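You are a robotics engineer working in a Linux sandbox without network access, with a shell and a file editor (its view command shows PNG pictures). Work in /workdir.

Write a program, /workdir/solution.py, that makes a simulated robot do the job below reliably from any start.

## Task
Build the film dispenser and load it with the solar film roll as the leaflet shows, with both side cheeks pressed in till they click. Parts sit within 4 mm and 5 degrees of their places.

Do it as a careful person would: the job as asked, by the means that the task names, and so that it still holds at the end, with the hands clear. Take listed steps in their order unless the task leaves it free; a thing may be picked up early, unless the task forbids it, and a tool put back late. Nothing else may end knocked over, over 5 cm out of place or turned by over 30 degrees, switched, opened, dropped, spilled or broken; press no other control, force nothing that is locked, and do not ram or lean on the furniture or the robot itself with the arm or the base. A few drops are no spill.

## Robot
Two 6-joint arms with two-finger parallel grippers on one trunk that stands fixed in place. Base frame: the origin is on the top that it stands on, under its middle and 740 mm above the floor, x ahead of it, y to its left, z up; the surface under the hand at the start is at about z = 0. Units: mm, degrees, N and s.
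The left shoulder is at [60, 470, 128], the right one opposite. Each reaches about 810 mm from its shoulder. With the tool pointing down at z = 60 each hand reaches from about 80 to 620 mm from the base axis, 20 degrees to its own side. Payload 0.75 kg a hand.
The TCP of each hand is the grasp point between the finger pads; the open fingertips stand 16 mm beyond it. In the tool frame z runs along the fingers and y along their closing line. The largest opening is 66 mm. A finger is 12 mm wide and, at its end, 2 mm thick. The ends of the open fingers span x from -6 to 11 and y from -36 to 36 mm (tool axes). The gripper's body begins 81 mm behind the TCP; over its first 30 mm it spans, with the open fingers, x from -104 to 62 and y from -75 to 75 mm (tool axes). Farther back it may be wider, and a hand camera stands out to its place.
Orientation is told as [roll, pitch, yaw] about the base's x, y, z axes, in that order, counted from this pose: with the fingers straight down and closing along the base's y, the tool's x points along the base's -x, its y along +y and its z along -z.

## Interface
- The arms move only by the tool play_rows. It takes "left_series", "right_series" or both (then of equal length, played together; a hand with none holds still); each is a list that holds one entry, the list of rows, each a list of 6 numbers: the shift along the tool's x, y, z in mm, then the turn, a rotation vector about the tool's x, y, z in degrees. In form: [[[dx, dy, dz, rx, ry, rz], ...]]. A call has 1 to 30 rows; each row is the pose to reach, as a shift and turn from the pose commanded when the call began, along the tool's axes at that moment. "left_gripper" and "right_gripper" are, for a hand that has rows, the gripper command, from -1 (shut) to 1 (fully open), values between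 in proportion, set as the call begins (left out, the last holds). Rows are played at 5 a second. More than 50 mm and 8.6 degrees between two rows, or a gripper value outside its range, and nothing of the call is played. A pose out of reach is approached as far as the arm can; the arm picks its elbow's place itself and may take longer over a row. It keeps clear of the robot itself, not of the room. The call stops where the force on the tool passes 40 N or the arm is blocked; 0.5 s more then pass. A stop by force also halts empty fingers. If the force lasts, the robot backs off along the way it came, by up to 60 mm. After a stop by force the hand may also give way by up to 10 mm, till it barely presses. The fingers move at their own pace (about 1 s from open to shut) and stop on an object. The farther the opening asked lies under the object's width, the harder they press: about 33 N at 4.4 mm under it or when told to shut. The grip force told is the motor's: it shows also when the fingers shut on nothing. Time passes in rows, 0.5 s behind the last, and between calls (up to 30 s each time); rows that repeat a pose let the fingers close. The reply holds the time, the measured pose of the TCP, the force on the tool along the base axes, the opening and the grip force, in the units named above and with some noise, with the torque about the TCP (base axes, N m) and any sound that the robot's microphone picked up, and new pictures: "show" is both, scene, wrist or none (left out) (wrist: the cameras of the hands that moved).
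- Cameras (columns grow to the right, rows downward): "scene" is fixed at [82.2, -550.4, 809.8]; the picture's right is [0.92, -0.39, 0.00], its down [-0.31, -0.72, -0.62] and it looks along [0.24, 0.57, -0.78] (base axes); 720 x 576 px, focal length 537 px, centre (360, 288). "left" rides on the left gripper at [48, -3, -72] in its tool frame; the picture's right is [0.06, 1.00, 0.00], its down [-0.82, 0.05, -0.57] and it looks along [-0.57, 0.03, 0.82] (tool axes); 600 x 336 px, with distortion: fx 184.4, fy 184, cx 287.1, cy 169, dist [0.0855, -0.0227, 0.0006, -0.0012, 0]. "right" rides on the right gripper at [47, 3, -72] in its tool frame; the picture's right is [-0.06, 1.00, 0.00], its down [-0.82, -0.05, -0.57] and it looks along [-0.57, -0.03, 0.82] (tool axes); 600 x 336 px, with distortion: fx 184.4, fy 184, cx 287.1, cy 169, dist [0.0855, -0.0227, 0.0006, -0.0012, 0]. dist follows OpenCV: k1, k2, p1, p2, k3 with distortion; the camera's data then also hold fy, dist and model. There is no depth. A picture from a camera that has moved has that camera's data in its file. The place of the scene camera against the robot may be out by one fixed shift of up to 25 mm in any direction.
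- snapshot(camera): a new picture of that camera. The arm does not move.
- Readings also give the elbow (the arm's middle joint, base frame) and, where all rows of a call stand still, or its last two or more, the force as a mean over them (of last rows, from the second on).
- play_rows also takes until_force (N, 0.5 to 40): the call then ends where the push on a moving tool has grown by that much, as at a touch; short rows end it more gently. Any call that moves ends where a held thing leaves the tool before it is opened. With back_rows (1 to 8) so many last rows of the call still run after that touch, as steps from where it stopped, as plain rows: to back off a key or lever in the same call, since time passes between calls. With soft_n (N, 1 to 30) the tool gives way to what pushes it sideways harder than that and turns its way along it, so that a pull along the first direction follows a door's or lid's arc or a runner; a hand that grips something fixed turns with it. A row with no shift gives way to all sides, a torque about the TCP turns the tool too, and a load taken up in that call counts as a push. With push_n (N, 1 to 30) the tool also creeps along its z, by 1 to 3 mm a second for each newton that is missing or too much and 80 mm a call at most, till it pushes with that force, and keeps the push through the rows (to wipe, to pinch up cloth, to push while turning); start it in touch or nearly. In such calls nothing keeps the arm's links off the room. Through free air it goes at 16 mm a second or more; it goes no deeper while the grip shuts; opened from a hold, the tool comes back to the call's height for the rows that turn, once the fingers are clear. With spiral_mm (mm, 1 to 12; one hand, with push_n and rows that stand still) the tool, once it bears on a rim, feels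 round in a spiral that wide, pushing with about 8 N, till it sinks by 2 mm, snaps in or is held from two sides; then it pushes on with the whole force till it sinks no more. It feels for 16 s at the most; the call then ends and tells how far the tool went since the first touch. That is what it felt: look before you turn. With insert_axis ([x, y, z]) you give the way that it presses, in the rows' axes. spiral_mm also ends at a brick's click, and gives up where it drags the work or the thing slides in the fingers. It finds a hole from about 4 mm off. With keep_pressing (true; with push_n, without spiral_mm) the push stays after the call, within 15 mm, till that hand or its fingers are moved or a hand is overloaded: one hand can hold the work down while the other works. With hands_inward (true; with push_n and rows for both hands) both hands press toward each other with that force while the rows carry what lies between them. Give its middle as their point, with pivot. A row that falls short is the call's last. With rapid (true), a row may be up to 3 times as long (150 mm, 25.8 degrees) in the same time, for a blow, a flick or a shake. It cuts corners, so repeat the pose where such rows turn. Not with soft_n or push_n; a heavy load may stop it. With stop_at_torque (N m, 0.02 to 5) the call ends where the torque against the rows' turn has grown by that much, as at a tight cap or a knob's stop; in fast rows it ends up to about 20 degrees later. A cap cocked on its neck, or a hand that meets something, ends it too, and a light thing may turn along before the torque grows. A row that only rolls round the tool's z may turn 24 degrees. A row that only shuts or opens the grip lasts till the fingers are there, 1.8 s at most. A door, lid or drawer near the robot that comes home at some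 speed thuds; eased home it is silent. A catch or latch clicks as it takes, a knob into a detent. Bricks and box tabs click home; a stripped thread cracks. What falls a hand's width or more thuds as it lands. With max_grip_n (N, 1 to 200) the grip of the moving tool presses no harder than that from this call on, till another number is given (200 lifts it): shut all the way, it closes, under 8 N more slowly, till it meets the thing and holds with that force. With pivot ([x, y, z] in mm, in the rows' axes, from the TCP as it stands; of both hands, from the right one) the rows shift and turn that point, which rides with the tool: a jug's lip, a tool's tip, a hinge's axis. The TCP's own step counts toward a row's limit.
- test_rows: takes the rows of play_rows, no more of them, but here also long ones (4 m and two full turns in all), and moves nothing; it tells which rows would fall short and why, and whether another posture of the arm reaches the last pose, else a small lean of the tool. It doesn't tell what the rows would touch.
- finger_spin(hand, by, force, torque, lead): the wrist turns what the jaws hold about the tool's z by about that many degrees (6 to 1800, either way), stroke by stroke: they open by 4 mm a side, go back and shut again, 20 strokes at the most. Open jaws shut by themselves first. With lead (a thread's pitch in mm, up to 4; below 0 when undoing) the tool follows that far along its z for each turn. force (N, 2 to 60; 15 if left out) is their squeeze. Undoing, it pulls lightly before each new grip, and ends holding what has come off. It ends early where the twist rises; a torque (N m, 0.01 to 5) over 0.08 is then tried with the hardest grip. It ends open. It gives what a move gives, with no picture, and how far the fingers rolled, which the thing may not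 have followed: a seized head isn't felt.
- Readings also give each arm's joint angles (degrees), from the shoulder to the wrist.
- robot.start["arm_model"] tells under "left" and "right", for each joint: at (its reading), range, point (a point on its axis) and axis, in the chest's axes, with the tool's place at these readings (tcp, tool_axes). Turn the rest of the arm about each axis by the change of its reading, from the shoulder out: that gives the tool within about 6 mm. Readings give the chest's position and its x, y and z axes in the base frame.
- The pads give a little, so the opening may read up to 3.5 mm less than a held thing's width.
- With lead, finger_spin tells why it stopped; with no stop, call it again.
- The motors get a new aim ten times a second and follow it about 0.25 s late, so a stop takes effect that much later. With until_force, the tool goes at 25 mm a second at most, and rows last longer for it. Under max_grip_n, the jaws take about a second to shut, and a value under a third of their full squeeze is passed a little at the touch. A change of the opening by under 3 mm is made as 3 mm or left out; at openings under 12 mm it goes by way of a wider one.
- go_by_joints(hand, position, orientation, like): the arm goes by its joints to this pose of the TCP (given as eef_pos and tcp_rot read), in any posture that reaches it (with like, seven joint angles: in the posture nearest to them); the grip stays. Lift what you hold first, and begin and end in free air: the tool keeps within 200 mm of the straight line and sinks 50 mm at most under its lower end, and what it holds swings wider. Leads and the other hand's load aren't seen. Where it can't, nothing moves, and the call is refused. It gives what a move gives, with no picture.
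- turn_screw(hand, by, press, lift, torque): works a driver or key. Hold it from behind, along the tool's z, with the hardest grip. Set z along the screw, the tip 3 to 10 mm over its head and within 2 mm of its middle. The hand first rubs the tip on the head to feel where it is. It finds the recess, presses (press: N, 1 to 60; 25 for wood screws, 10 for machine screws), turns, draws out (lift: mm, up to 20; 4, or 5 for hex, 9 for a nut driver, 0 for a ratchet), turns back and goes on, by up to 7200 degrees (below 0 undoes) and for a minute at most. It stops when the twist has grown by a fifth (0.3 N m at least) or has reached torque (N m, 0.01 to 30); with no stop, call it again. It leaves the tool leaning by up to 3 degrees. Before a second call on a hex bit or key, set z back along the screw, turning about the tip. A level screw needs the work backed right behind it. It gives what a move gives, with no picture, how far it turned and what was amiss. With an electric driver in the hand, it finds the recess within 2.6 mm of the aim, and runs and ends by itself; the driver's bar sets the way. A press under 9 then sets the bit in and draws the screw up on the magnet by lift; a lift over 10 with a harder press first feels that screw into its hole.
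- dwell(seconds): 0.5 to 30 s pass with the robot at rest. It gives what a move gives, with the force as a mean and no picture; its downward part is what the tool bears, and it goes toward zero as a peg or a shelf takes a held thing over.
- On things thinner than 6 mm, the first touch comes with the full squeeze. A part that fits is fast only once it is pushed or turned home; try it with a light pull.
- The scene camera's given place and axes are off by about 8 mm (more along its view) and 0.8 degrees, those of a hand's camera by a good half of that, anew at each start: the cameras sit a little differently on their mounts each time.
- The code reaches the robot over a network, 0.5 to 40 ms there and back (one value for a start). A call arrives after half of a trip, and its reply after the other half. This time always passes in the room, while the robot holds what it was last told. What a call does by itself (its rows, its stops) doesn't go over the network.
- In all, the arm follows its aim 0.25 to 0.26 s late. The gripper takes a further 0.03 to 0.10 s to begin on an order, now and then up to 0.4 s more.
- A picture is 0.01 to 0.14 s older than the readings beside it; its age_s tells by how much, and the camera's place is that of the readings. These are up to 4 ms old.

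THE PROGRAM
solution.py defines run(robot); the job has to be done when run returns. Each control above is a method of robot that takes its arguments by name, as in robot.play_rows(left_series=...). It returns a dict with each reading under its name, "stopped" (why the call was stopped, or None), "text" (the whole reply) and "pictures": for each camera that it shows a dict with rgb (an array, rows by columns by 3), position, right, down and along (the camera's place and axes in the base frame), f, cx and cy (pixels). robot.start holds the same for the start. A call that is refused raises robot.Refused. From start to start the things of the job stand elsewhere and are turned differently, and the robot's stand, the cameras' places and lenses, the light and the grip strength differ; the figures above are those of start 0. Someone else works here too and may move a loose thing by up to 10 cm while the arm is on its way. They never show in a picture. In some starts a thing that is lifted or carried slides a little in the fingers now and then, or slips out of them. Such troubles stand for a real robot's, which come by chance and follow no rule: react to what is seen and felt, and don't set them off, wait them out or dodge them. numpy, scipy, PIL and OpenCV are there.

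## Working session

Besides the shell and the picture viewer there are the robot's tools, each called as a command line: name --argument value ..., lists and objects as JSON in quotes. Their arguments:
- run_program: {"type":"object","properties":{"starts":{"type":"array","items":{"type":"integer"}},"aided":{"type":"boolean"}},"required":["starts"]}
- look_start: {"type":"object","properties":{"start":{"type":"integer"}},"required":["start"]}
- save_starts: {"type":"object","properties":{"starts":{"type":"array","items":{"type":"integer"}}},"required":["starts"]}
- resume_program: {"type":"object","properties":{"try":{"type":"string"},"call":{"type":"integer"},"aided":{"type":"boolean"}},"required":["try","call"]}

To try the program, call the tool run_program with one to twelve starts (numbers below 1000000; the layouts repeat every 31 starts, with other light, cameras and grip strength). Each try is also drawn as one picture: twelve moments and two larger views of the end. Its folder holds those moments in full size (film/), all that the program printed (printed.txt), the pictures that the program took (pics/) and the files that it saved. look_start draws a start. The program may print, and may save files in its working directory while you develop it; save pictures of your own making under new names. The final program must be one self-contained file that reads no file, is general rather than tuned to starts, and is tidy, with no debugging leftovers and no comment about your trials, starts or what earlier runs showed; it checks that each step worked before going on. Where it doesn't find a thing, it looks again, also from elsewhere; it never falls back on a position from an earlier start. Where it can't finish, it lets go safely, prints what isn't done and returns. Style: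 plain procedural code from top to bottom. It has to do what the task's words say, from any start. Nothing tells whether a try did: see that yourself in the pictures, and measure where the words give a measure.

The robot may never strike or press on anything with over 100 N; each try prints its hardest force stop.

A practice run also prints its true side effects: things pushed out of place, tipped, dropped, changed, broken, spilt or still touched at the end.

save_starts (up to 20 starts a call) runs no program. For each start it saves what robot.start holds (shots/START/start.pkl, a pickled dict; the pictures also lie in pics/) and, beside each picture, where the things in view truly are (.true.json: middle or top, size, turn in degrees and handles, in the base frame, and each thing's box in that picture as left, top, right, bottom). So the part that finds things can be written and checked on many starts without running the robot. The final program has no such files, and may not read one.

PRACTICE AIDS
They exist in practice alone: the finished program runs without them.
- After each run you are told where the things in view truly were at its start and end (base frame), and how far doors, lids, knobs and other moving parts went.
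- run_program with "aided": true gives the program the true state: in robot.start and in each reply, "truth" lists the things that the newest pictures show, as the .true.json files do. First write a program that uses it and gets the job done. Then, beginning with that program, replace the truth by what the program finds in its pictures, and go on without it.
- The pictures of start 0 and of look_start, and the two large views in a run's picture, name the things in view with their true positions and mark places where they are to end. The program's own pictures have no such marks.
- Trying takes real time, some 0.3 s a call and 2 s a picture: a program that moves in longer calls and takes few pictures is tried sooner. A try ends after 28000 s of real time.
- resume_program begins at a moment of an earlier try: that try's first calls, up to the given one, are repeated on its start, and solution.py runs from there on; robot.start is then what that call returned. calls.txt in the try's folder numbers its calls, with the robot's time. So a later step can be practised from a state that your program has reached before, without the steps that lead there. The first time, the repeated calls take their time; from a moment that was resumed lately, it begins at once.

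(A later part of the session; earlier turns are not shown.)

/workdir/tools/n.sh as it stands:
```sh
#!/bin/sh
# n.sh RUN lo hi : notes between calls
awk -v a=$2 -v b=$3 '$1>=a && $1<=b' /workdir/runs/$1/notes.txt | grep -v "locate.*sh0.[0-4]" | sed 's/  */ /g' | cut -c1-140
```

run_program --starts '[54,77,81,82,83,84,85,86,87,88,89,90]' --aided true

```text
start 54: the program ran to its end; ended at 978 s after 426 calls; force stops 0; side effects: none; picture: runs/023_start54/film.png
truly, at the start (base frame, mm): dispenser base middle [308.0, 116.0, 12.0], turned -85.0 degrees; carrying roller middle [12.0, 200.0, 11.0], turned -40.0 degrees; guide roller middle [263.0, 450.0, 20.0], turned -90.0 degrees; brake roller middle [318.0, 450.0, 20.0], turned -90.0 degrees; carrying roller middle [487.0, 508.0, 11.0], turned 95.0 degrees; solar film roll middle [195.0, -180.0, 36.0], turned -90.0 degrees; side cheek middle [355.0, -125.0, 69.0], turned -90.0 degrees; side cheek middle [355.0, -195.0, 69.0], turned -90.0 degrees; dispenser leaflet middle [557.0, 139.0, 133.0], turned -91.0 degrees; roller wax tub middle [600.0, 680.0, 45.0], turned -72.0 degrees
truly, at the end (base frame, mm): dispenser base middle [308.0, 116.0, 12.0], turned -85.0 degrees; carrying roller middle [333.0, 118.0, 43.0], turned 95.0 degrees; guide roller middle [251.0, 110.0, 43.0], turned 95.0 degrees; brake roller middle [311.0, 115.0, 111.0], turned 95.0 degrees; carrying roller middle [288.0, 116.0, 43.0], turned -85.0 degrees; solar film roll middle [311.0, 116.0, 73.0], turned -85.0 degrees; side cheek middle [298.0, 243.0, 69.0], turned -85.0 degrees; side cheek middle [322.0, -11.0, 69.0], turned -85.0 degrees; core plug box middle [610.0, -390.0, 26.0], turned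 -99.0 degrees; roller wax tub middle [600.0, 680.0, 45.0], turned -72.0 degrees; dispenser leaflet middle [557.0, 139.0, 133.0], turned -91.0 degrees
277 While fitting the guide roller: the guide roller was not found.
426 The dispenser is built and loaded.
426 calls 427 pictures 128 cpu 127 time 978.1

start 77: the program ran to its end; ended at 981 s after 448 calls; force stops 0; side effects: none; picture: runs/023_start77/film.png
truly, at the start (base frame, mm): dispenser base middle [298.0, -184.0, 12.0], turned -7.0 degrees; carrying roller middle [172.0, 144.0, 11.0], turned -78.0 degrees; guide roller middle [313.0, 200.0, 20.0], turned -90.0 degrees; brake roller middle [368.0, 200.0, 20.0], turned -90.0 degrees; carrying roller middle [491.0, 261.0, 11.0], turned -86.0 degrees; solar film roll middle [245.0, -430.0, 36.0], turned -90.0 degrees; side cheek middle [405.0, -375.0, 69.0], turned -90.0 degrees; side cheek middle [405.0, -445.0, 69.0], turned -90.0 degrees; dispenser leaflet middle [612.0, -120.0, 133.0], turned -90.0 degrees
truly, at the end (base frame, mm): dispenser base middle [298.0, -184.0, 12.0], turned -7.0 degrees; carrying roller middle [297.0, -204.0, 43.0], turned 173.0 degrees; guide roller middle [292.0, -241.0, 43.0], turned 173.0 degrees; brake roller middle [298.0, -181.0, 111.0], turned 173.0 degrees; carrying roller middle [302.0, -159.0, 43.0], turned -7.0 degrees; solar film roll middle [299.0, -182.0, 73.0], turned 173.0 degrees; side cheek middle [171.0, -166.0, 69.0], turned -7.0 degrees; side cheek middle [425.0, -197.0, 69.0], turned -7.0 degrees; roller wax tub middle [650.0, 430.0, 45.0], turned -72.0 degrees; core plug box middle [660.0, -640.0, 26.0], turned -99.0 degrees
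116 While fitting the side cheek: the right hand was stopped: stopped in row 10 (right hand): the held thing left the tool; the commanded pose is now the measured one.
448 The dispenser is built and loaded.
448 calls 449 pictures 127 cpu 100 time 980.7

start 81: the program ran to its end; ended at 985 s after 470 calls; force stops 0; side effects: none; picture: runs/023_start81/film.png
truly, at the start (base frame, mm): dispenser base middle [250.0, -70.0, 12.0], turned 4.0 degrees; carrying roller middle [147.0, 229.0, 11.0], turned 110.0 degrees; guide roller middle [313.0, 250.0, 20.0], turned -90.0 degrees; brake roller middle [368.0, 250.0, 20.0], turned -90.0 degrees; carrying roller middle [474.0, 224.0, 11.0], turned 90.0 degrees; solar film roll middle [341.0, -531.0, 27.0], turned 4.0 degrees; side cheek middle [405.0, -325.0, 69.0], turned -90.0 degrees; side cheek middle [405.0, -395.0, 69.0], turned -90.0 degrees; dispenser leaflet middle [616.0, -36.0, 133.0], turned -92.0 degrees
truly, at the end (base frame, mm): dispenser base middle [250.0, -70.0, 12.0], turned 4.0 degrees; carrying roller middle [250.0, -90.0, 43.0], turned -176.0 degrees; guide roller middle [254.0, -127.0, 43.0], turned -176.0 degrees; brake roller middle [248.0, -68.0, 111.0], turned 4.0 degrees; carrying roller middle [249.0, -45.0, 43.0], turned 4.0 degrees; solar film roll middle [249.0, -68.0, 73.0], turned 4.0 degrees; side cheek middle [122.0, -77.0, 69.0], turned -176.0 degrees; side cheek middle [377.0, -58.0, 69.0], turned 4.0 degrees; roller wax tub middle [650.0, 480.0, 45.0], turned -72.0 degrees; core plug box middle [660.0, -590.0, 26.0], turned -99.0 degrees
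164 While fitting the carrying roller: the carrying roller is not where it was.
335 While fitting the guide roller: the right hand has no clear way.
470 The dispenser is built and loaded.
470 calls 471 pictures 136 cpu 94 time 985.3

start 82: the program ran to its end; ended at 1079 s after 490 calls; force stops 0; side effects: none; picture: runs/023_start82/film.png
truly, at the start (base frame, mm): dispenser base middle [338.0, -128.0, 12.0], turned -86.0 degrees; carrying roller middle [71.0, 222.0, 11.0], turned 74.0 degrees; guide roller middle [174.0, -164.0, 11.0], turned 94.0 degrees; brake roller middle [368.0, 200.0, 20.0], turned -90.0 degrees; carrying roller middle [423.0, 200.0, 20.0], turned -90.0 degrees; solar film roll middle [245.0, -430.0, 36.0], turned -90.0 degrees; side cheek middle [405.0, -375.0, 69.0], turned -90.0 degrees; side cheek middle [405.0, -445.0, 69.0], turned -90.0 degrees; dispenser leaflet middle [595.0, -57.0, 133.0], turned -83.0 degrees
truly, at the end (base frame, mm): dispenser base middle [338.0, -128.0, 12.0], turned -86.0 degrees; carrying roller middle [318.0, -129.0, 43.0], turned 94.0 degrees; guide roller middle [281.0, -134.0, 43.0], turned -86.0 degrees; brake roller middle [341.0, -129.0, 111.0], turned -86.0 degrees; carrying roller middle [363.0, -125.0, 43.0], turned -86.0 degrees; solar film roll middle [340.0, -129.0, 73.0], turned -86.0 degrees; side cheek middle [350.0, -255.0, 69.0], turned 94.0 degrees; side cheek middle [330.0, 0.0, 69.0], turned -86.0 degrees; roller wax tub middle [650.0, 430.0, 45.0], turned -72.0 degrees; core plug box middle [660.0, -640.0, 26.0], turned -99.0 degrees
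265 While fitting the guide roller: the right hand was stopped: stopped in row 8 (right hand): the held thing left the tool; the commanded pose is now the measured one.
291 While fitting the guide roller: the right hand was stopped: stopped in row 6 (right hand): the held thing left the tool; the commanded pose is now the measured one.
365 While fitting the film roll: the film roll is not where it was.
490 The dispenser is built and loaded.
490 calls 491 pictures 138 cpu 98 time 1078.9

start 83: the program ran to its end; ended at 999 s after 460 calls; force stops 0; side effects: none; picture: runs/023_start83/film.png
truly, at the start (base frame, mm): dispenser base middle [255.0, -68.0, 12.0], turned 11.0 degrees; carrying roller middle [120.0, 231.0, 11.0], turned -91.0 degrees; guide roller middle [487.0, 142.0, 11.0], turned -92.0 degrees; brake roller middle [368.0, 300.0, 20.0], turned -90.0 degrees; carrying roller middle [423.0, 300.0, 20.0], turned -90.0 degrees; solar film roll middle [151.0, -294.0, 33.0], turned -41.0 degrees; side cheek middle [405.0, -275.0, 69.0], turned -90.0 degrees; side cheek middle [405.0, -345.0, 69.0], turned -90.0 degrees; dispenser leaflet middle [614.0, -36.0, 133.0], turned -91.0 degrees
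truly, at the end (base frame, mm): dispenser base middle [255.0, -68.0, 12.0], turned 11.0 degrees; carrying roller middle [251.0, -43.0, 43.0], turned 11.0 degrees; guide roller middle [266.0, -124.0, 43.0], turned -169.0 degrees; brake roller middle [254.0, -66.0, 111.0], turned -169.0 degrees; carrying roller middle [260.0, -87.0, 43.0], turned -169.0 degrees; solar film roll middle [254.0, -65.0, 73.0], turned -169.0 degrees; side cheek middle [380.0, -42.0, 69.0], turned -169.0 degrees; side cheek middle [128.0, -89.0, 69.0], turned -169.0 degrees; roller wax tub middle [650.0, 530.0, 45.0], turned -72.0 degrees; core plug box middle [660.0, -540.0, 26.0], turned -99.0 degrees
78 While fitting the side cheek: the side cheek cannot be made out in the hand.
321 While fitting the guide roller: the right hand has no clear way.
460 The dispenser is built and loaded.
460 calls 461 pictures 134 cpu 107 time 998.8

start 84: the program ran to its end; ended at 855 s after 379 calls; force stops 0; side effects: none; picture: runs/023_start84/film.png
truly, at the start (base frame, mm): dispenser base middle [256.0, -196.0, 12.0], turned -174.0 degrees; carrying roller middle [129.0, 153.0, 11.0], turned 99.0 degrees; guide roller middle [313.0, 200.0, 20.0], turned -90.0 degrees; brake roller middle [368.0, 200.0, 20.0], turned -90.0 degrees; carrying roller middle [423.0, 200.0, 20.0], turned -90.0 degrees; solar film roll middle [292.0, -586.0, 27.0], turned 179.0 degrees; side cheek middle [405.0, -375.0, 69.0], turned -90.0 degrees; side cheek middle [405.0, -445.0, 69.0], turned -90.0 degrees; dispenser leaflet middle [606.0, -159.0, 133.0], turned -86.0 degrees
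truly, at the end (base frame, mm): dispenser base middle [256.0, -196.0, 12.0], turned -174.0 degrees; carrying roller middle [260.0, -220.0, 43.0], turned 6.0 degrees; guide roller middle [251.0, -139.0, 43.0], turned 6.0 degrees; brake roller middle [256.0, -198.0, 112.0], turned -174.0 degrees; carrying roller middle [253.0, -176.0, 43.0], turned 6.0 degrees; solar film roll middle [256.0, -198.0, 74.0], turned 6.0 degrees; side cheek middle [129.0, -213.0, 69.0], turned 7.0 degrees; side cheek middle [383.0, -184.0, 69.0], turned 7.0 degrees; roller wax tub middle [650.0, 430.0, 45.0], turned -72.0 degrees; core plug box middle [660.0, -640.0, 26.0], turned -99.0 degrees; dispenser leaflet middle [606.0, -159.0, 133.0], turned -86.0 degrees
379 The dispenser is built and loaded.
379 calls 380 pictures 109 cpu 89 time 855.2

start 85: the program ran to its end; ended at 898 s after 395 calls; force stops 0; side effects: none; picture: runs/023_start85/film.png
truly, at the start (base frame, mm): dispenser base middle [308.0, 116.0, 12.0], turned -85.0 degrees; carrying roller middle [12.0, 200.0, 11.0], turned -40.0 degrees; guide roller middle [263.0, 450.0, 20.0], turned -90.0 degrees; brake roller middle [318.0, 450.0, 20.0], turned -90.0 degrees; carrying roller middle [487.0, 508.0, 11.0], turned 95.0 degrees; solar film roll middle [195.0, -180.0, 36.0], turned -90.0 degrees; side cheek middle [355.0, -125.0, 69.0], turned -90.0 degrees; side cheek middle [355.0, -195.0, 69.0], turned -90.0 degrees; dispenser leaflet middle [557.0, 139.0, 133.0], turned -91.0 degrees
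truly, at the end (base frame, mm): dispenser base middle [308.0, 116.0, 12.0], turned -85.0 degrees; carrying roller middle [288.0, 114.0, 43.0], turned 95.0 degrees; guide roller middle [251.0, 109.0, 43.0], turned 95.0 degrees; brake roller middle [310.0, 116.0, 111.0], turned 95.0 degrees; carrying roller middle [333.0, 117.0, 43.0], turned -85.0 degrees; solar film roll middle [311.0, 116.0, 73.0], turned -85.0 degrees; side cheek middle [299.0, 243.0, 69.0], turned -85.0 degrees; side cheek middle [322.0, -12.0, 69.0], turned -85.0 degrees; core plug box middle [610.0, -390.0, 26.0], turned -99.0 degrees; roller wax tub middle [600.0, 680.0, 45.0], turned -72.0 degrees; dispenser leaflet middle [557.0, 139.0, 133.0], turned -91.0 degrees
345 While fitting the film roll: the film roll was not seen to sit in its seat.
395 The dispenser is built and loaded.
395 calls 396 pictures 112 cpu 88 time 897.8

start 86: the program ran to its end; ended at 1129 s after 508 calls; force stops 0; side effects: none; picture: runs/023_start86/film.png
truly, at the start (base frame, mm): dispenser base middle [402.0, -114.0, 12.0], turned 108.0 degrees; carrying roller middle [308.0, 250.0, 20.0], turned -90.0 degrees; guide roller middle [363.0, 250.0, 20.0], turned -90.0 degrees; brake roller middle [126.0, 145.0, 11.0], turned 110.0 degrees; carrying roller middle [473.0, 250.0, 20.0], turned -90.0 degrees; solar film roll middle [115.0, -302.0, 27.0], turned -19.0 degrees; side cheek middle [455.0, -325.0, 69.0], turned -90.0 degrees; side cheek middle [455.0, -395.0, 69.0], turned -90.0 degrees; dispenser leaflet middle [661.0, -137.0, 133.0], turned -91.0 degrees
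truly, at the end (base frame, mm): dispenser base middle [402.0, -114.0, 12.0], turned 108.0 degrees; carrying roller middle [378.0, -121.0, 43.0], turned -72.0 degrees; guide roller middle [457.0, -97.0, 43.0], turned -72.0 degrees; brake roller middle [399.0, -117.0, 111.0], turned 108.0 degrees; solar film roll middle [399.0, -114.0, 73.0], turned -72.0 degrees; side cheek middle [438.0, -237.0, 69.0], turned -72.0 degrees; side cheek middle [360.0, 7.0, 69.0], turned -72.0 degrees; roller wax tub middle [700.0, 480.0, 45.0], turned -72.0 degrees
229 While fitting the carrying roller: the left hand was stopped: stopped in row 5 (left hand): the held thing left the tool; the commanded pose is now the measured one.
312 While fitting the guide roller: the left hand was stopped: stopped in row 6 (left hand): the held thing left the tool; the commanded pose is now the measured one.
340 While fitting the guide roller: the left hand was stopped: stopped in row 7 (left hand): the held thing left the tool; the commanded pose is now the measured one.
446 While fitting the brake roller: the brake roller is not where it was.
508 The dispenser is built and loaded.
508 calls 509 pictures 138 cpu 98 time 1128.7

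start 87: the program ran to its end; ended at 912 s after 421 calls; force stops 0; side effects: none; picture: runs/023_start87/film.png
truly, at the start (base frame, mm): dispenser base middle [318.0, -20.0, 12.0], turned -90.0 degrees; carrying roller middle [155.0, 284.0, 16.0], turned -13.0 degrees; guide roller middle [148.0, 79.0, 11.0], turned -71.0 degrees; brake roller middle [368.0, 300.0, 20.0], turned -90.0 degrees; carrying roller middle [462.0, 219.0, 11.0], turned 82.0 degrees; solar film roll middle [152.0, -192.0, 27.0], turned -179.0 degrees; side cheek middle [405.0, -275.0, 69.0], turned -90.0 degrees; side cheek middle [405.0, -345.0, 69.0], turned -90.0 degrees; dispenser leaflet middle [618.0, -22.0, 133.0], turned -87.0 degrees
truly, at the end (base frame, mm): dispenser base middle [317.0, -20.0, 12.0], turned -90.0 degrees; carrying roller middle [297.0, -19.0, 43.0], turned 90.0 degrees; guide roller middle [261.0, -19.0, 43.0], turned -90.0 degrees; brake roller middle [319.0, -20.0, 111.0], turned 90.0 degrees; carrying roller middle [343.0, -19.0, 43.0], turned -90.0 degrees; solar film roll middle [320.0, -20.0, 73.0], turned -90.0 degrees; side cheek middle [320.0, -148.0, 69.0], turned 90.0 degrees; side cheek middle [320.0, 108.0, 69.0], turned -90.0 degrees; roller wax tub middle [650.0, 530.0, 45.0], turned -72.0 degrees; core plug box middle [660.0, -540.0, 26.0], turned -99.0 degrees
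421 The dispenser is built and loaded.
421 calls 422 pictures 121 cpu 88 time 911.9

start 88: the program ran to its end; ended at 884 s after 415 calls; force stops 0; side effects: none; picture: runs/023_start88/film.png
truly, at the start (base frame, mm): dispenser base middle [326.0, -50.0, 12.0], turned 4.0 degrees; carrying roller middle [61.0, 205.0, 11.0], turned 48.0 degrees; guide roller middle [313.0, 300.0, 20.0], turned -90.0 degrees; brake roller middle [368.0, 300.0, 20.0], turned -90.0 degrees; carrying roller middle [493.0, 352.0, 11.0], turned 105.0 degrees; solar film roll middle [432.0, -439.0, 27.0], turned 7.0 degrees; side cheek middle [405.0, -275.0, 69.0], turned -90.0 degrees; side cheek middle [405.0, -345.0, 69.0], turned -90.0 degrees; dispenser leaflet middle [613.0, -25.0, 133.0], turned -90.0 degrees
truly, at the end (base frame, mm): dispenser base middle [326.0, -50.0, 12.0], turned 4.0 degrees; carrying roller middle [326.0, -25.0, 43.0], turned 4.0 degrees; guide roller middle [330.0, -107.0, 43.0], turned -176.0 degrees; brake roller middle [325.0, -49.0, 111.0], turned -176.0 degrees; carrying roller middle [327.0, -71.0, 43.0], turned 4.0 degrees; solar film roll middle [327.0, -48.0, 73.0], turned 4.0 degrees; side cheek middle [198.0, -57.0, 69.0], turned -176.0 degrees; side cheek middle [454.0, -39.0, 69.0], turned -176.0 degrees; roller wax tub middle [650.0, 530.0, 45.0], turned -72.0 degrees; core plug box middle [660.0, -540.0, 26.0], turned -99.0 degrees
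299 While fitting the guide roller: the right hand has no clear way.
415 The dispenser is built and loaded.
415 calls 416 pictures 125 cpu 85 time 883.8

start 89: the program ran to its end; ended at 918 s after 434 calls; force stops 0; side effects: none; picture: runs/023_start89/film.png
truly, at the start (base frame, mm): dispenser base middle [327.0, -70.0, 12.0], turned 34.0 degrees; carrying roller middle [158.0, 247.0, 11.0], turned 62.0 degrees; guide roller middle [363.0, 250.0, 20.0], turned -90.0 degrees; brake roller middle [418.0, 250.0, 20.0], turned -90.0 degrees; carrying roller middle [565.0, 283.0, 16.0], turned -131.0 degrees; solar film roll middle [295.0, -380.0, 36.0], turned -90.0 degrees; side cheek middle [455.0, -325.0, 69.0], turned -90.0 degrees; side cheek middle [455.0, -395.0, 69.0], turned -90.0 degrees; dispenser leaflet middle [656.0, -84.0, 133.0], turned -86.0 degrees
truly, at the end (base frame, mm): dispenser base middle [327.0, -70.0, 12.0], turned 34.0 degrees; carrying roller middle [339.0, -87.0, 43.0], turned 34.0 degrees; guide roller middle [359.0, -118.0, 43.0], turned -146.0 degrees; brake roller middle [326.0, -67.0, 111.0], turned -146.0 degrees; carrying roller middle [314.0, -49.0, 43.0], turned -146.0 degrees; solar film roll middle [325.0, -68.0, 73.0], turned -146.0 degrees; side cheek middle [219.0, -139.0, 69.0], turned -146.0 degrees; side cheek middle [432.0, 3.0, 69.0], turned -146.0 degrees; roller wax tub middle [700.0, 480.0, 45.0], turned -72.0 degrees
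434 The dispenser is built and loaded.
434 calls 435 pictures 129 cpu 86 time 917.7

start 90: the program ran to its end; ended at 895 s after 408 calls; force stops 0; side effects: none; picture: runs/023_start90/film.png
truly, at the start (base frame, mm): dispenser base middle [351.0, -105.0, 12.0], turned -88.0 degrees; carrying roller middle [308.0, 250.0, 20.0], turned -90.0 degrees; guide roller middle [185.0, 287.0, 11.0], turned -105.0 degrees; brake roller middle [418.0, 250.0, 20.0], turned -90.0 degrees; carrying roller middle [532.0, 283.0, 16.0], turned -62.0 degrees; solar film roll middle [153.0, -264.0, 27.0], turned 35.0 degrees; side cheek middle [455.0, -325.0, 69.0], turned -90.0 degrees; side cheek middle [455.0, -395.0, 69.0], turned -90.0 degrees; dispenser leaflet middle [667.0, -87.0, 133.0], turned -91.0 degrees
truly, at the end (base frame, mm): dispenser base middle [351.0, -105.0, 12.0], turned -88.0 degrees; carrying roller middle [376.0, -106.0, 43.0], turned 92.0 degrees; guide roller middle [293.0, -106.0, 43.0], turned 92.0 degrees; brake roller middle [354.0, -104.0, 111.0], turned -88.0 degrees; carrying roller middle [331.0, -107.0, 43.0], turned -88.0 degrees; solar film roll middle [353.0, -106.0, 73.0], turned -88.0 degrees; side cheek middle [348.0, 23.0, 69.0], turned -88.0 degrees; side cheek middle [358.0, -233.0, 69.0], turned 93.0 degrees; roller wax tub middle [700.0, 480.0, 45.0], turned -72.0 degrees
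408 The dispenser is built and loaded.
408 calls 409 pictures 117 cpu 98 time 894.6
```

```bash
cd /workdir/tools; ./n.sh 023_start81 300 360; echo ------; ./n.sh 023_start88 270 320;  echo ------; ./n.sh 023_start54 235 300; echo -----; ./n.sh 023_start83 60 100; echo -----; ./n.sh 023_start85 320 365
```

```text
 303 part -0.0 0.0 0.1 -0.0 0.0 -0.0 n171 b0 sh0.90 sup0.72 sd 0.9 0.1 0.4
 303 base -0.0 0.0 0.0 0.0 0.0 -0.0 n512 b0 sh0.81 sup0.75 sd 0.8 0.1 0.2
 303 miss 0.1 1.6 -0.0 0.2 0.0 0.0
 309 part 0.0 0.0 -0.0 -0.0 0.0 0.0 n170 b0 sh0.90 sup0.97 sd 0.9 0.1 0.4
 309 base -0.0 0.0 0.0 0.0 0.0 -0.0 n507 b0 sh0.81 sup0.82 sd 0.8 0.1 0.2
 309 miss -0.0 0.9 -1.0 -0.1 -0.1 -0.0
 310 entry 2.4 1.1 29.3 0.0 0.1 -0.1
 311 entry 1.7 0.8 21.9 0.2 -2.9 -0.3
 312 entry -3.7 0.5 21.5 0.3 -3.0 0.1
 313 entry -2.9 -0.0 13.7 0.1 0.0 -0.0
 314 entry -3.0 0.5 0.8 -0.1 -0.1 -0.2
 314 in -3.1 0.3 0.8 
 319 part -0.6 0.0 0.1 -0.0 0.0 0.0 n191 b0 sh0.93 sup0.91 sd 0.8 0.1 0.5
 319 base -0.1 0.0 0.1 0.0 0.1 -0.0 n635 b0 sh0.82 sup0.75 sd 0.5 0.1 0.2
 319 seated -2.8 0.6 1.2 -0.1 -0.1 -0.3
 323 PLAN guide roller right -1000 lean/slide/roll 0 0 0 
 327 above -1.0 -1.3 0.7 -0.0 -0.0 0.1 n121 b0 sh1.00 sup1.00 sd 2.3 0.1 1.6
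 330 above -1.5 0.1 0.6 -0.0 -0.1 -0.0 n132 b0 sh1.00 sup1.00 sd 2.5 0.1 1.4
 333 above -0.6 -0.1 -0.1 0.0 -0.1 0.0 n121 b0 sh0.94 sup0.94 sd 2.9 0.1 0.9
 334 shut 21.1 -1.6 0.1 -0.8 -0.2 0.0 0.1
335 While fitting the guide roller: the right hand has no clear way.
 344 part 0.3 -0.0 -0.1 -0.0 0.0 0.0 n162 b0 sh0.92 sup0.99 sd 1.0 0.1 0.6
 344 base 0.3 -0.0 -0.0 -0.0 0.0 0.0 n366 b0 sh0.87 sup0.77 sd 1.1 0.3 0.5
 344 miss 7.6 6.4 -2.8 0.1 0.4 0.3
 350 part -0.0 -0.0 0.1 0.0 0.0 -0.0 n174 b0 sh0.92 sup0.96 sd 1.0 0.1 0.5
 350 base -0.1 -0.0 0.0 -0.0 0.0 0.0 n371 b0 sh0.89 sup0.78 sd 1.1 0.2 0.5
 350 miss -0.6 -0.9 -0.1 -0.1 0.3 0.1
 356 part -0.2 -0.0 0.0 0.0 -0.0 0.0 n151 b0 sh0.99 sup0.99 sd 0.9 0.1 0.4
 356 base -0.0 -0.0 0.0 -0.0 0.0 0.0 n391 b0 sh0.85 sup0.85 sd 0.8 0.1 0.2
 356 miss -2.0 -0.1 0.8 0.2 -0.4 -0.3
------
 274 part -0.0 -0.0 0.1 -0.0 -0.0 0.0 n152 b0 sh0.93 sup0.87 sd 1.0 0.1 0.5
 274 base -0.2 0.0 0.1 0.1 -0.0 -0.0 n418 b0 sh0.83 sup0.62 sd 1.1 0.1 0.2
 274 miss 0.1 -0.1 1.0 -0.0 -0.2 0.0
 275 entry 1.9 0.0 30.1 0.1 0.1 0.1
 276 entry 2.0 -1.2 21.8 0.0 -3.1 -0.1
 277 entry -2.3 -0.1 23.4 0.1 -3.1 0.2
 278 entry -2.0 0.0 16.1 -0.2 -0.2 0.1
 279 entry 0.4 0.9 0.3 -0.1 0.0 0.2
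 279 in 0.3 1.0 0.3 
 284 part 0.0 -0.0 0.1 0.0 0.0 0.0 n188 b0 sh0.99 sup0.99 sd 0.9 0.1 0.6
 284 base 0.2 0.0 0.1 0.1 0.1 -0.0 n549 b0 sh0.82 sup0.73 sd 0.6 0.1 0.2
 284 seated -1.7 1.1 -0.5 -0.4 -0.3 0.0
 287 PLAN guide roller right -1000 lean/slide/roll 0 0 0 
 291 above 1.3 -0.8 1.8 -0.0 0.1 -0.1 n123 b0 sh0.98 sup0.69 sd 2.4 0.1 1.6
 294 above -1.4 0.3 1.1 -0.0 0.0 0.0 n130 b0 sh0.98 sup0.99 sd 2.6 0.1 1.3
 297 above -1.2 -0.3 0.5 0.0 -0.0 0.0 n115 b0 sh0.89 sup0.89 sd 3.0 0.1 0.8
 298 shut 21.0 -1.0 -1.0 -1.3 0.1 0.1 0.5
299 While fitting the guide roller: the right hand has no clear way.
 307 part 0.0 0.0 0.1 -0.0 0.0 0.0 n167 b0 sh0.91 sup0.97 sd 1.0 0.1 0.6
 307 base -0.1 -0.0 0.1 -0.0 0.0 0.0 n458 b0 sh0.84 sup0.77 sd 1.0 0.3 0.5
 307 miss 3.8 6.3 -1.2 0.1 -0.2 0.0
 313 part -0.1 0.0 0.2 0.0 0.0 -0.0 n183 b0 sh0.92 sup0.96 sd 1.0 0.1 0.5
 313 base -0.2 -0.1 0.1 -0.1 0.0 0.0 n473 b0 sh0.83 sup0.75 sd 1.0 0.2 0.5
 313 miss 1.3 -1.1 -1.0 -0.1 -0.2 0.1
 319 part 0.1 0.0 -0.0 0.0 0.0 -0.0 n153 b0 sh0.91 sup0.90 sd 0.8 0.1 0.4
 319 base 0.1 0.0 0.0 -0.0 -0.0 0.0 n485 b0 sh0.81 sup0.82 sd 0.7 0.1 0.2
 319 miss -0.3 -1.6 1.8 -0.0 0.0 -0.2
------
 240 part 0.1 -0.0 0.1 -0.0 0.0 0.0 n163 b0 sh0.98 sup0.94 sd 0.9 0.1 0.5
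 240 base -0.0 0.0 0.0 -0.0 -0.0 -0.0 n322 b1 sh0.83 sup0.84 sd 0.7 0.1 0.2
 240 miss 0.1 0.2 -0.9 -0.0 0.1 0.1
 241 entry 2.2 0.2 27.8 -0.1 0.2 -0.0
 242 entry 2.4 -0.9 22.7 0.0 -2.8 -0.1
 243 entry -1.6 -0.8 23.1 -0.1 -3.3 -0.3
 244 entry -1.5 -1.2 14.6 0.0 -0.2 -0.2
 245 entry -0.0 0.3 0.2 0.1 0.0 -0.1
 245 in 0.2 0.0 0.2 
 250 part -0.3 0.0 0.1 0.0 -0.1 -0.0 n166 b0 sh0.87 sup0.77 sd 1.0 0.1 0.7
 250 base -0.0 0.0 0.0 -0.0 -0.0 -0.0 n508 b1 sh0.82 sup0.80 sd 0.4 0.1 0.2
 250 seated -0.6 0.6 0.4 0.2 0.0 -0.1
 265 locate guide roller 266.3 445.5 19.8 0.1 -0.1 89.9 n77 b0.0 sh0.79 sup0.61 sd 1.0 0.9 3.4
 265 locate guide roller 267.8 446.0 32.6 -0.1 0.1 90.0 n76 b0.0 sh0.77 sup0.65 sd 1.0 0.9 3.5
 265 locate guide roller -106.6 -253.9 68.9 1.3 -1.3 87.4 n25 b1.0 sh0.56 sup0.47 sd 8.5 5.1 4.1
 265 locate guide roller 268.8 444.6 44.4 2.5 -2.8 89.4 n83 b0.0 sh0.75 sup0.57 sd 1.1 0.9 3.7
 277 locate guide roller 267.0 445.5 24.4 -2.1 2.2 90.4 n74 b0.0 sh0.69 sup0.47 sd 1.0 0.9 3.9
 277 locate guide roller 267.8 445.9 32.9 -0.0 0.0 90.0 n78 b0.0 sh0.72 sup0.52 sd 1.0 0.9 3.6
 277 locate guide roller -105.3 -247.9 69.9 0.9 -0.9 88.1 n23 b1.0 sh0.53 sup0.44 sd 9.3 5.2 4.1
 277 locate guide roller 268.8 444.5 44.8 2.7 -3.0 89.3 n82 b0.0 sh0.68 sup0.46 sd 1.1 0.9 3.7
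277 While fitting the guide roller: the guide roller was not found.
 289 locate guide roller 266.1 446.8 20.9 -0.3 0.3 89.9 n192 b0.0 sh0.88 sup0.79 sd 0.8 0.7 1.4
 289 PLAN guide roller left 0 lean/slide/roll 0 0 0 
 292 above 1.2 -0.4 0.4 0.0 -0.1 -0.0 n102 b0 sh0.84 sup0.80 sd 2.4 0.1 1.6
 295 above -0.3 -0.4 0.6 0.0 -0.0 0.1 n108 b0 sh0.80 sup0.35 sd 2.7 0.1 1.4
 298 above -0.6 -0.0 0.4 -0.0 -0.1 0.0 n95 b0 sh0.74 sup0.21 sd 3.3 0.1 0.9
 299 shut 21.0 -2.0 -0.6 2.0 -0.1 0.1 -0.0
-----
 60 calibration 2.3 1.2 1.3 1.4 1.9 1.5 0.8 1.8 0.7 3.2 2.8 2.3 1.0 2.4 1.2 0.8 1.7 0.6 1.2 1.0 0.4 253.6 -69.2 0.0 0.0 0.0 10.2
 60 locate side cheek 402.7 -277.8 81.0 0.1 0.2 89.6 n474 b0.0 sh0.80 sup0.78 sd 0.5 0.4 0.6
 60 locate side cheek 401.8 -347.8 80.9 0.3 0.2 89.3 n381 b8.0 sh0.85 sup0.81 sd 0.6 0.4 0.6
 60 locate side cheek 401.8 -347.8 80.8 0.3 0.2 89.3 n356 b0.0 sh0.95 sup0.93 sd 0.6 0.5 0.6
 60 locate carrying roller 425.7 298.6 19.7 0.1 -0.1 89.6 n590 b0.0 sh0.96 sup0.87 sd 0.6 0.5 0.7
 60 locate carrying roller 121.5 231.6 13.1 -0.3 0.3 88.8 n626 b0.0 sh0.96 sup0.77 sd 0.5 0.5 0.7
 60 locate carrying roller 121.5 231.6 13.1 -0.3 0.3 88.8 n626 b0.0 sh0.96 sup0.77 sd 0.5 0.5 0.7
 60 locate guide roller 487.7 139.6 10.4 0.0 -0.0 88.1 n717 b0.0 sh0.91 sup0.72 sd 0.5 0.5 0.7
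 60 locate film roll 147.0 -295.8 33.1 -2.9 1.2 138.5 n650 b4.0 sh0.75 sup0.73 sd 0.4 0.6 0.6
 60 locate film roll 147.2 -295.0 35.4 -2.7 1.1 138.0 n604 b30.0 sh0.71 sup0.70 sd 0.4 0.6 0.6
 60 locate brake roller 370.8 299.4 19.4 0.2 -0.2 89.5 n567 b0.0 sh0.90 sup0.67 sd 0.6 0.5 0.8
 60 PLAN side cheek right 0 lean/slide/roll 0 0 0 
 63 above -0.0 0.4 0.9 -0.1 0.2 -0.0 n111 b0 sh0.79 sup0.72 sd 0.2 0.1 0.6
 67 above 0.1 -0.1 0.1 -0.0 0.0 -0.0 n139 b0 sh0.85 sup0.80 sd 0.2 0.1 0.4
 70 above 0.0 -0.0 0.4 -0.1 -0.2 -0.0 n175 b0 sh0.84 sup0.83 sd 0.1 0.1 0.1
 71 shut 26.1 -1.2 -0.5 -0.1 -0.2 0.1 -0.1
 78 part 0.2 0.0 -0.3 0.0 0.2 0.0 n11 b159 sh0.04 sup0.03 sd 1.8 0.5 1.5
 78 base -0.1 -0.0 0.1 0.0 0.1 0.0 n117 b3 sh0.71 sup0.57 sd 0.5 0.5 0.6
78 While fitting the side cheek: the side cheek cannot be made out in the hand.
 90 part 0.0 0.0 -0.1 0.0 -0.0 -0.0 n184 b0 sh0.87 sup0.93 sd 0.2 0.1 0.4
 90 base 0.1 0.1 0.4 0.0 0.2 -0.0 n189 b3 sh0.80 sup0.77 sd 0.3 0.4 0.5
 90 miss -6.7 2.9 -44.0 -0.1 9.6 -0.1
 96 part -0.0 0.0 0.0 -0.0 0.0 -0.0 n223 b0 sh0.95 sup0.99 sd 0.2 0.1 0.4
 96 base -0.1 -0.0 0.3 -0.0 0.2 0.0 n158 b0 sh0.81 sup0.82 sd 0.4 0.4 0.6
 96 miss -0.3 0.0 0.1 0.1 1.8 -0.1
-----
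 322 part 0.2 0.5 -0.2 0.0 0.1 -0.1 n58 b0.0 sh0.89 sup0.89 sd 1.2 1.2 1.8
 322 base -0.0 -0.1 0.4 0.1 -0.0 -0.0 n268 b0.0 sh0.86 sup0.82 sd 1.2 1.1 1.1
 322 miss 1.2 2.1 -5.5 -0.4 0.7 -0.4
 328 part 0.1 0.3 -0.1 0.0 -0.1 -0.1 n58 b0.0 sh0.89 sup0.91 sd 1.2 1.2 1.7
 328 base 0.0 0.1 0.4 0.1 -0.1 -0.0 n269 b0.0 sh0.87 sup0.84 sd 1.2 1.1 1.1
 328 miss -0.8 0.9 -0.8 -0.0 0.3 -0.4
 331 part 0.0 0.2 -0.2 0.0 -0.1 -0.0 n50 b0.0 sh0.81 sup0.85 sd 1.0 1.2 1.8
 331 base 0.0 -0.0 0.5 0.1 -0.1 -0.0 n256 b0.0 sh0.84 sup0.84 sd 1.1 1.1 1.2
 331 miss 0.5 0.8 2.5 0.2 -0.5 -0.2
 335 down -0.1 -0.8 11.1 
 339 down 0.1 -0.2 9.4 
 340 in 0.3 -0.8 0.0 
 345 part 0.6 -0.1 0.1 0.0 0.5 0.1 n115 b0 sh0.76 sup0.67 sd 1.0 0.2 0.9
 345 base 0.0 0.0 0.0 -0.0 0.0 -0.0 n374 b0 sh0.73 sup0.72 sd 0.5 0.2 0.4
 345 seated 1.0 0.8 -4.0 -0.0 3.7 2.1
345 While fitting the film roll: the film roll was not seen to sit in its seat.
 356 locate film roll 313.3 113.6 69.1 0.2 0.3 -84.8 n218 b2 sh0.86 sup0.70 sd 1.0 0.7 1.5
 356 locate film roll 313.2 113.4 70.8 -0.3 -0.4 -84.8 n222 b3 sh0.88 sup0.78 sd 0.9 0.7 1.4
 358 PLAN brake roller left 0 lean/slide/roll 0 0 0 
 361 above 0.7 1.2 0.3 -0.0 0.1 0.0 n107 b0 sh0.88 sup0.87 sd 2.2 0.1 1.7
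 364 above 0.8 0.2 0.3 -0.0 0.0 -0.0 n90 b0 sh0.71 sup0.69 sd 2.5 0.1 1.5
```

View /workdir/runs/023_start86/film.png

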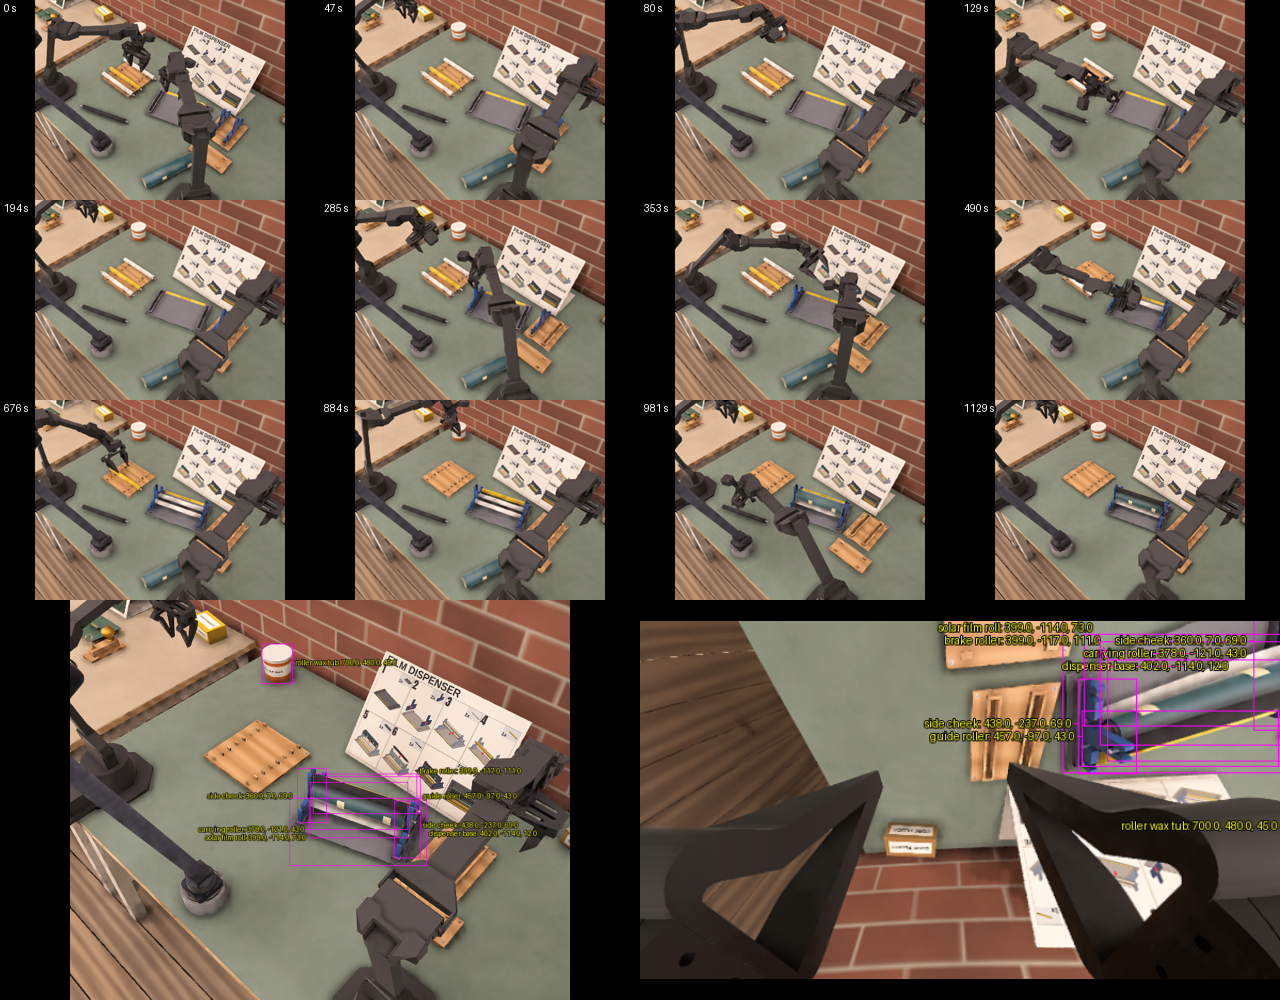

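save_starts --starts '[100,101,102,103,104,105,106,107,108,109,110,111,112,113,114,115,116,117,118,119]'

```text
shots/100: start.pkl, pics/000_scene.true.json, pics/000_right.true.json, pics/000_left.true.json
shots/101: start.pkl, pics/000_scene.true.json, pics/000_right.true.json, pics/000_left.true.json
shots/102: start.pkl, pics/000_scene.true.json, pics/000_right.true.json, pics/000_left.true.json
shots/103: start.pkl, pics/000_scene.true.json, pics/000_right.true.json, pics/000_left.true.json
shots/104: start.pkl, pics/000_scene.true.json, pics/000_right.true.json, pics/000_left.true.json
shots/105: start.pkl, pics/000_scene.true.json, pics/000_right.true.json, pics/000_left.true.json
shots/106: start.pkl, pics/000_scene.true.json, pics/000_right.true.json, pics/000_left.true.json
shots/107: start.pkl, pics/000_scene.true.json, pics/000_right.true.json, pics/000_left.true.json
shots/108: start.pkl, pics/000_scene.true.json, pics/000_right.true.json, pics/000_left.true.json
shots/109: start.pkl, pics/000_scene.true.json, pics/000_right.true.json, pics/000_left.true.json
shots/110: start.pkl, pics/000_scene.true.json, pics/000_right.true.json, pics/000_left.true.json
shots/111: start.pkl, pics/000_scene.true.json, pics/000_right.true.json, pics/000_left.true.json
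shots/112: start.pkl, pics/000_scene.true.json, pics/000_right.true.json, pics/000_left.true.json
shots/113: start.pkl, pics/000_scene.true.json, pics/000_right.true.json, pics/000_left.true.json
shots/114: start.pkl, pics/000_scene.true.json, pics/000_right.true.json, pics/000_left.true.json
shots/115: start.pkl, pics/000_scene.true.json, pics/000_right.true.json, pics/000_left.true.json
shots/116: start.pkl, pics/000_scene.true.json, pics/000_right.true.json, pics/000_left.true.json
shots/117: start.pkl, pics/000_scene.true.json, pics/000_right.true.json, pics/000_left.true.json
shots/118: start.pkl, pics/000_scene.true.json, pics/000_right.true.json, pics/000_left.true.json
shots/119: start.pkl, pics/000_scene.true.json, pics/000_right.true.json, pics/000_left.true.json
```

save_starts --starts '[120,121,122,123,124,125,126,127,128,129,130,131,132,133,134,135,136,137,138,139]'

```text
shots/120: start.pkl, pics/000_scene.true.json, pics/000_right.true.json, pics/000_left.true.json
shots/121: start.pkl, pics/000_scene.true.json, pics/000_right.true.json, pics/000_left.true.json
shots/122: start.pkl, pics/000_scene.true.json, pics/000_right.true.json, pics/000_left.true.json
shots/123: start.pkl, pics/000_scene.true.json, pics/000_right.true.json, pics/000_left.true.json
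shots/124: start.pkl, pics/000_scene.true.json, pics/000_right.true.json, pics/000_left.true.json
shots/125: start.pkl, pics/000_scene.true.json, pics/000_right.true.json, pics/000_left.true.json
shots/126: start.pkl, pics/000_scene.true.json, pics/000_right.true.json, pics/000_left.true.json
shots/127: start.pkl, pics/000_scene.true.json, pics/000_right.true.json, pics/000_left.true.json
shots/128: start.pkl, pics/000_scene.true.json, pics/000_right.true.json, pics/000_left.true.json
shots/129: start.pkl, pics/000_scene.true.json, pics/000_right.true.json, pics/000_left.true.json
shots/130: start.pkl, pics/000_scene.true.json, pics/000_right.true.json, pics/000_left.true.json
shots/131: start.pkl, pics/000_scene.true.json, pics/000_right.true.json, pics/000_left.true.json
shots/132: start.pkl, pics/000_scene.true.json, pics/000_right.true.json, pics/000_left.true.json
shots/133: start.pkl, pics/000_scene.true.json, pics/000_right.true.json, pics/000_left.true.json
shots/134: start.pkl, pics/000_scene.true.json, pics/000_right.true.json, pics/000_left.true.json
shots/135: start.pkl, pics/000_scene.true.json, pics/000_right.true.json, pics/000_left.true.json
shots/136: start.pkl, pics/000_scene.true.json, pics/000_right.true.json, pics/000_left.true.json
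shots/137: start.pkl, pics/000_scene.true.json, pics/000_right.true.json, pics/000_left.true.json
shots/138: start.pkl, pics/000_scene.true.json, pics/000_right.true.json, pics/000_left.true.json
shots/139: start.pkl, pics/000_scene.true.json, pics/000_right.true.json, pics/000_left.true.json
```

save_starts --starts '[140,141,142,143,144,145,146,147,148,149,150,151,152,153,154,155,156,157,158,159]'

```text
shots/140: start.pkl, pics/000_scene.true.json, pics/000_right.true.json, pics/000_left.true.json
shots/141: start.pkl, pics/000_scene.true.json, pics/000_right.true.json, pics/000_left.true.json
shots/142: start.pkl, pics/000_scene.true.json, pics/000_right.true.json, pics/000_left.true.json
shots/143: start.pkl, pics/000_scene.true.json, pics/000_right.true.json, pics/000_left.true.json
shots/144: start.pkl, pics/000_scene.true.json, pics/000_right.true.json, pics/000_left.true.json
shots/145: start.pkl, pics/000_scene.true.json, pics/000_right.true.json, pics/000_left.true.json
shots/146: start.pkl, pics/000_scene.true.json, pics/000_right.true.json, pics/000_left.true.json
shots/147: start.pkl, pics/000_scene.true.json, pics/000_right.true.json, pics/000_left.true.json
shots/148: start.pkl, pics/000_scene.true.json, pics/000_right.true.json, pics/000_left.true.json
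shots/149: start.pkl, pics/000_scene.true.json, pics/000_right.true.json, pics/000_left.true.json
shots/150: start.pkl, pics/000_scene.true.json, pics/000_right.true.json, pics/000_left.true.json
shots/151: start.pkl, pics/000_scene.true.json, pics/000_right.true.json, pics/000_left.true.json
shots/152: start.pkl, pics/000_scene.true.json, pics/000_right.true.json, pics/000_left.true.json
shots/153: start.pkl, pics/000_scene.true.json, pics/000_right.true.json, pics/000_left.true.json
shots/154: start.pkl, pics/000_scene.true.json, pics/000_right.true.json, pics/000_left.true.json
shots/155: start.pkl, pics/000_scene.true.json, pics/000_right.true.json, pics/000_left.true.json
shots/156: start.pkl, pics/000_scene.true.json, pics/000_right.true.json, pics/000_left.true.json
shots/157: start.pkl, pics/000_scene.true.json, pics/000_right.true.json, pics/000_left.true.json
shots/158: start.pkl, pics/000_scene.true.json, pics/000_right.true.json, pics/000_left.true.json
shots/159: start.pkl, pics/000_scene.true.json, pics/000_right.true.json, pics/000_left.true.json
```

save_starts --starts '[160,161,162,163,164,165,166,167,168,169,170,171,172,173,174,175,176,177,178,179]'

```text
shots/160: start.pkl, pics/000_scene.true.json, pics/000_right.true.json, pics/000_left.true.json
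shots/161: start.pkl, pics/000_scene.true.json, pics/000_right.true.json, pics/000_left.true.json
shots/162: start.pkl, pics/000_scene.true.json, pics/000_right.true.json, pics/000_left.true.json
shots/163: start.pkl, pics/000_scene.true.json, pics/000_right.true.json, pics/000_left.true.json
shots/164: start.pkl, pics/000_scene.true.json, pics/000_right.true.json, pics/000_left.true.json
shots/165: start.pkl, pics/000_scene.true.json, pics/000_right.true.json, pics/000_left.true.json
shots/166: start.pkl, pics/000_scene.true.json, pics/000_right.true.json, pics/000_left.true.json
shots/167: start.pkl, pics/000_scene.true.json, pics/000_right.true.json, pics/000_left.true.json
shots/168: start.pkl, pics/000_scene.true.json, pics/000_right.true.json, pics/000_left.true.json
shots/169: start.pkl, pics/000_scene.true.json, pics/000_right.true.json, pics/000_left.true.json
shots/170: start.pkl, pics/000_scene.true.json, pics/000_right.true.json, pics/000_left.true.json
shots/171: start.pkl, pics/000_scene.true.json, pics/000_right.true.json, pics/000_left.true.json
shots/172: start.pkl, pics/000_scene.true.json, pics/000_right.true.json, pics/000_left.true.json
shots/173: start.pkl, pics/000_scene.true.json, pics/000_right.true.json, pics/000_left.true.json
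shots/174: start.pkl, pics/000_scene.true.json, pics/000_right.true.json, pics/000_left.true.json
shots/175: start.pkl, pics/000_scene.true.json, pics/000_right.true.json, pics/000_left.true.json
shots/176: start.pkl, pics/000_scene.true.json, pics/000_right.true.json, pics/000_left.true.json
shots/177: start.pkl, pics/000_scene.true.json, pics/000_right.true.json, pics/000_left.true.json
shots/178: start.pkl, pics/000_scene.true.json, pics/000_right.true.json, pics/000_left.true.json
shots/179: start.pkl, pics/000_scene.true.json, pics/000_right.true.json, pics/000_left.true.json
```

save_starts --starts '[180,181,182,183,184,185,186,187,188,189,190,191,192,193,194,195,196,197,198,199]'

```text
shots/180: start.pkl, pics/000_scene.true.json, pics/000_right.true.json, pics/000_left.true.json
shots/181: start.pkl, pics/000_scene.true.json, pics/000_right.true.json, pics/000_left.true.json
shots/182: start.pkl, pics/000_scene.true.json, pics/000_right.true.json, pics/000_left.true.json
shots/183: start.pkl, pics/000_scene.true.json, pics/000_right.true.json, pics/000_left.true.json
shots/184: start.pkl, pics/000_scene.true.json, pics/000_right.true.json, pics/000_left.true.json
shots/185: start.pkl, pics/000_scene.true.json, pics/000_right.true.json, pics/000_left.true.json
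shots/186: start.pkl, pics/000_scene.true.json, pics/000_right.true.json, pics/000_left.true.json
shots/187: start.pkl, pics/000_scene.true.json, pics/000_right.true.json, pics/000_left.true.json
shots/188: start.pkl, pics/000_scene.true.json, pics/000_right.true.json, pics/000_left.true.json
shots/189: start.pkl, pics/000_scene.true.json, pics/000_right.true.json, pics/000_left.true.json
shots/190: start.pkl, pics/000_scene.true.json, pics/000_right.true.json, pics/000_left.true.json
shots/191: start.pkl, pics/000_scene.true.json, pics/000_right.true.json, pics/000_left.true.json
shots/192: start.pkl, pics/000_scene.true.json, pics/000_right.true.json, pics/000_left.true.json
shots/193: start.pkl, pics/000_scene.true.json, pics/000_right.true.json, pics/000_left.true.json
shots/194: start.pkl, pics/000_scene.true.json, pics/000_right.true.json, pics/000_left.true.json
shots/195: start.pkl, pics/000_scene.true.json, pics/000_right.true.json, pics/000_left.true.json
shots/196: start.pkl, pics/000_scene.true.json, pics/000_right.true.json, pics/000_left.true.json
shots/197: start.pkl, pics/000_scene.true.json, pics/000_right.true.json, pics/000_left.true.json
shots/198: start.pkl, pics/000_scene.true.json, pics/000_right.true.json, pics/000_left.true.json
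shots/199: start.pkl, pics/000_scene.true.json, pics/000_right.true.json, pics/000_left.true.json
```

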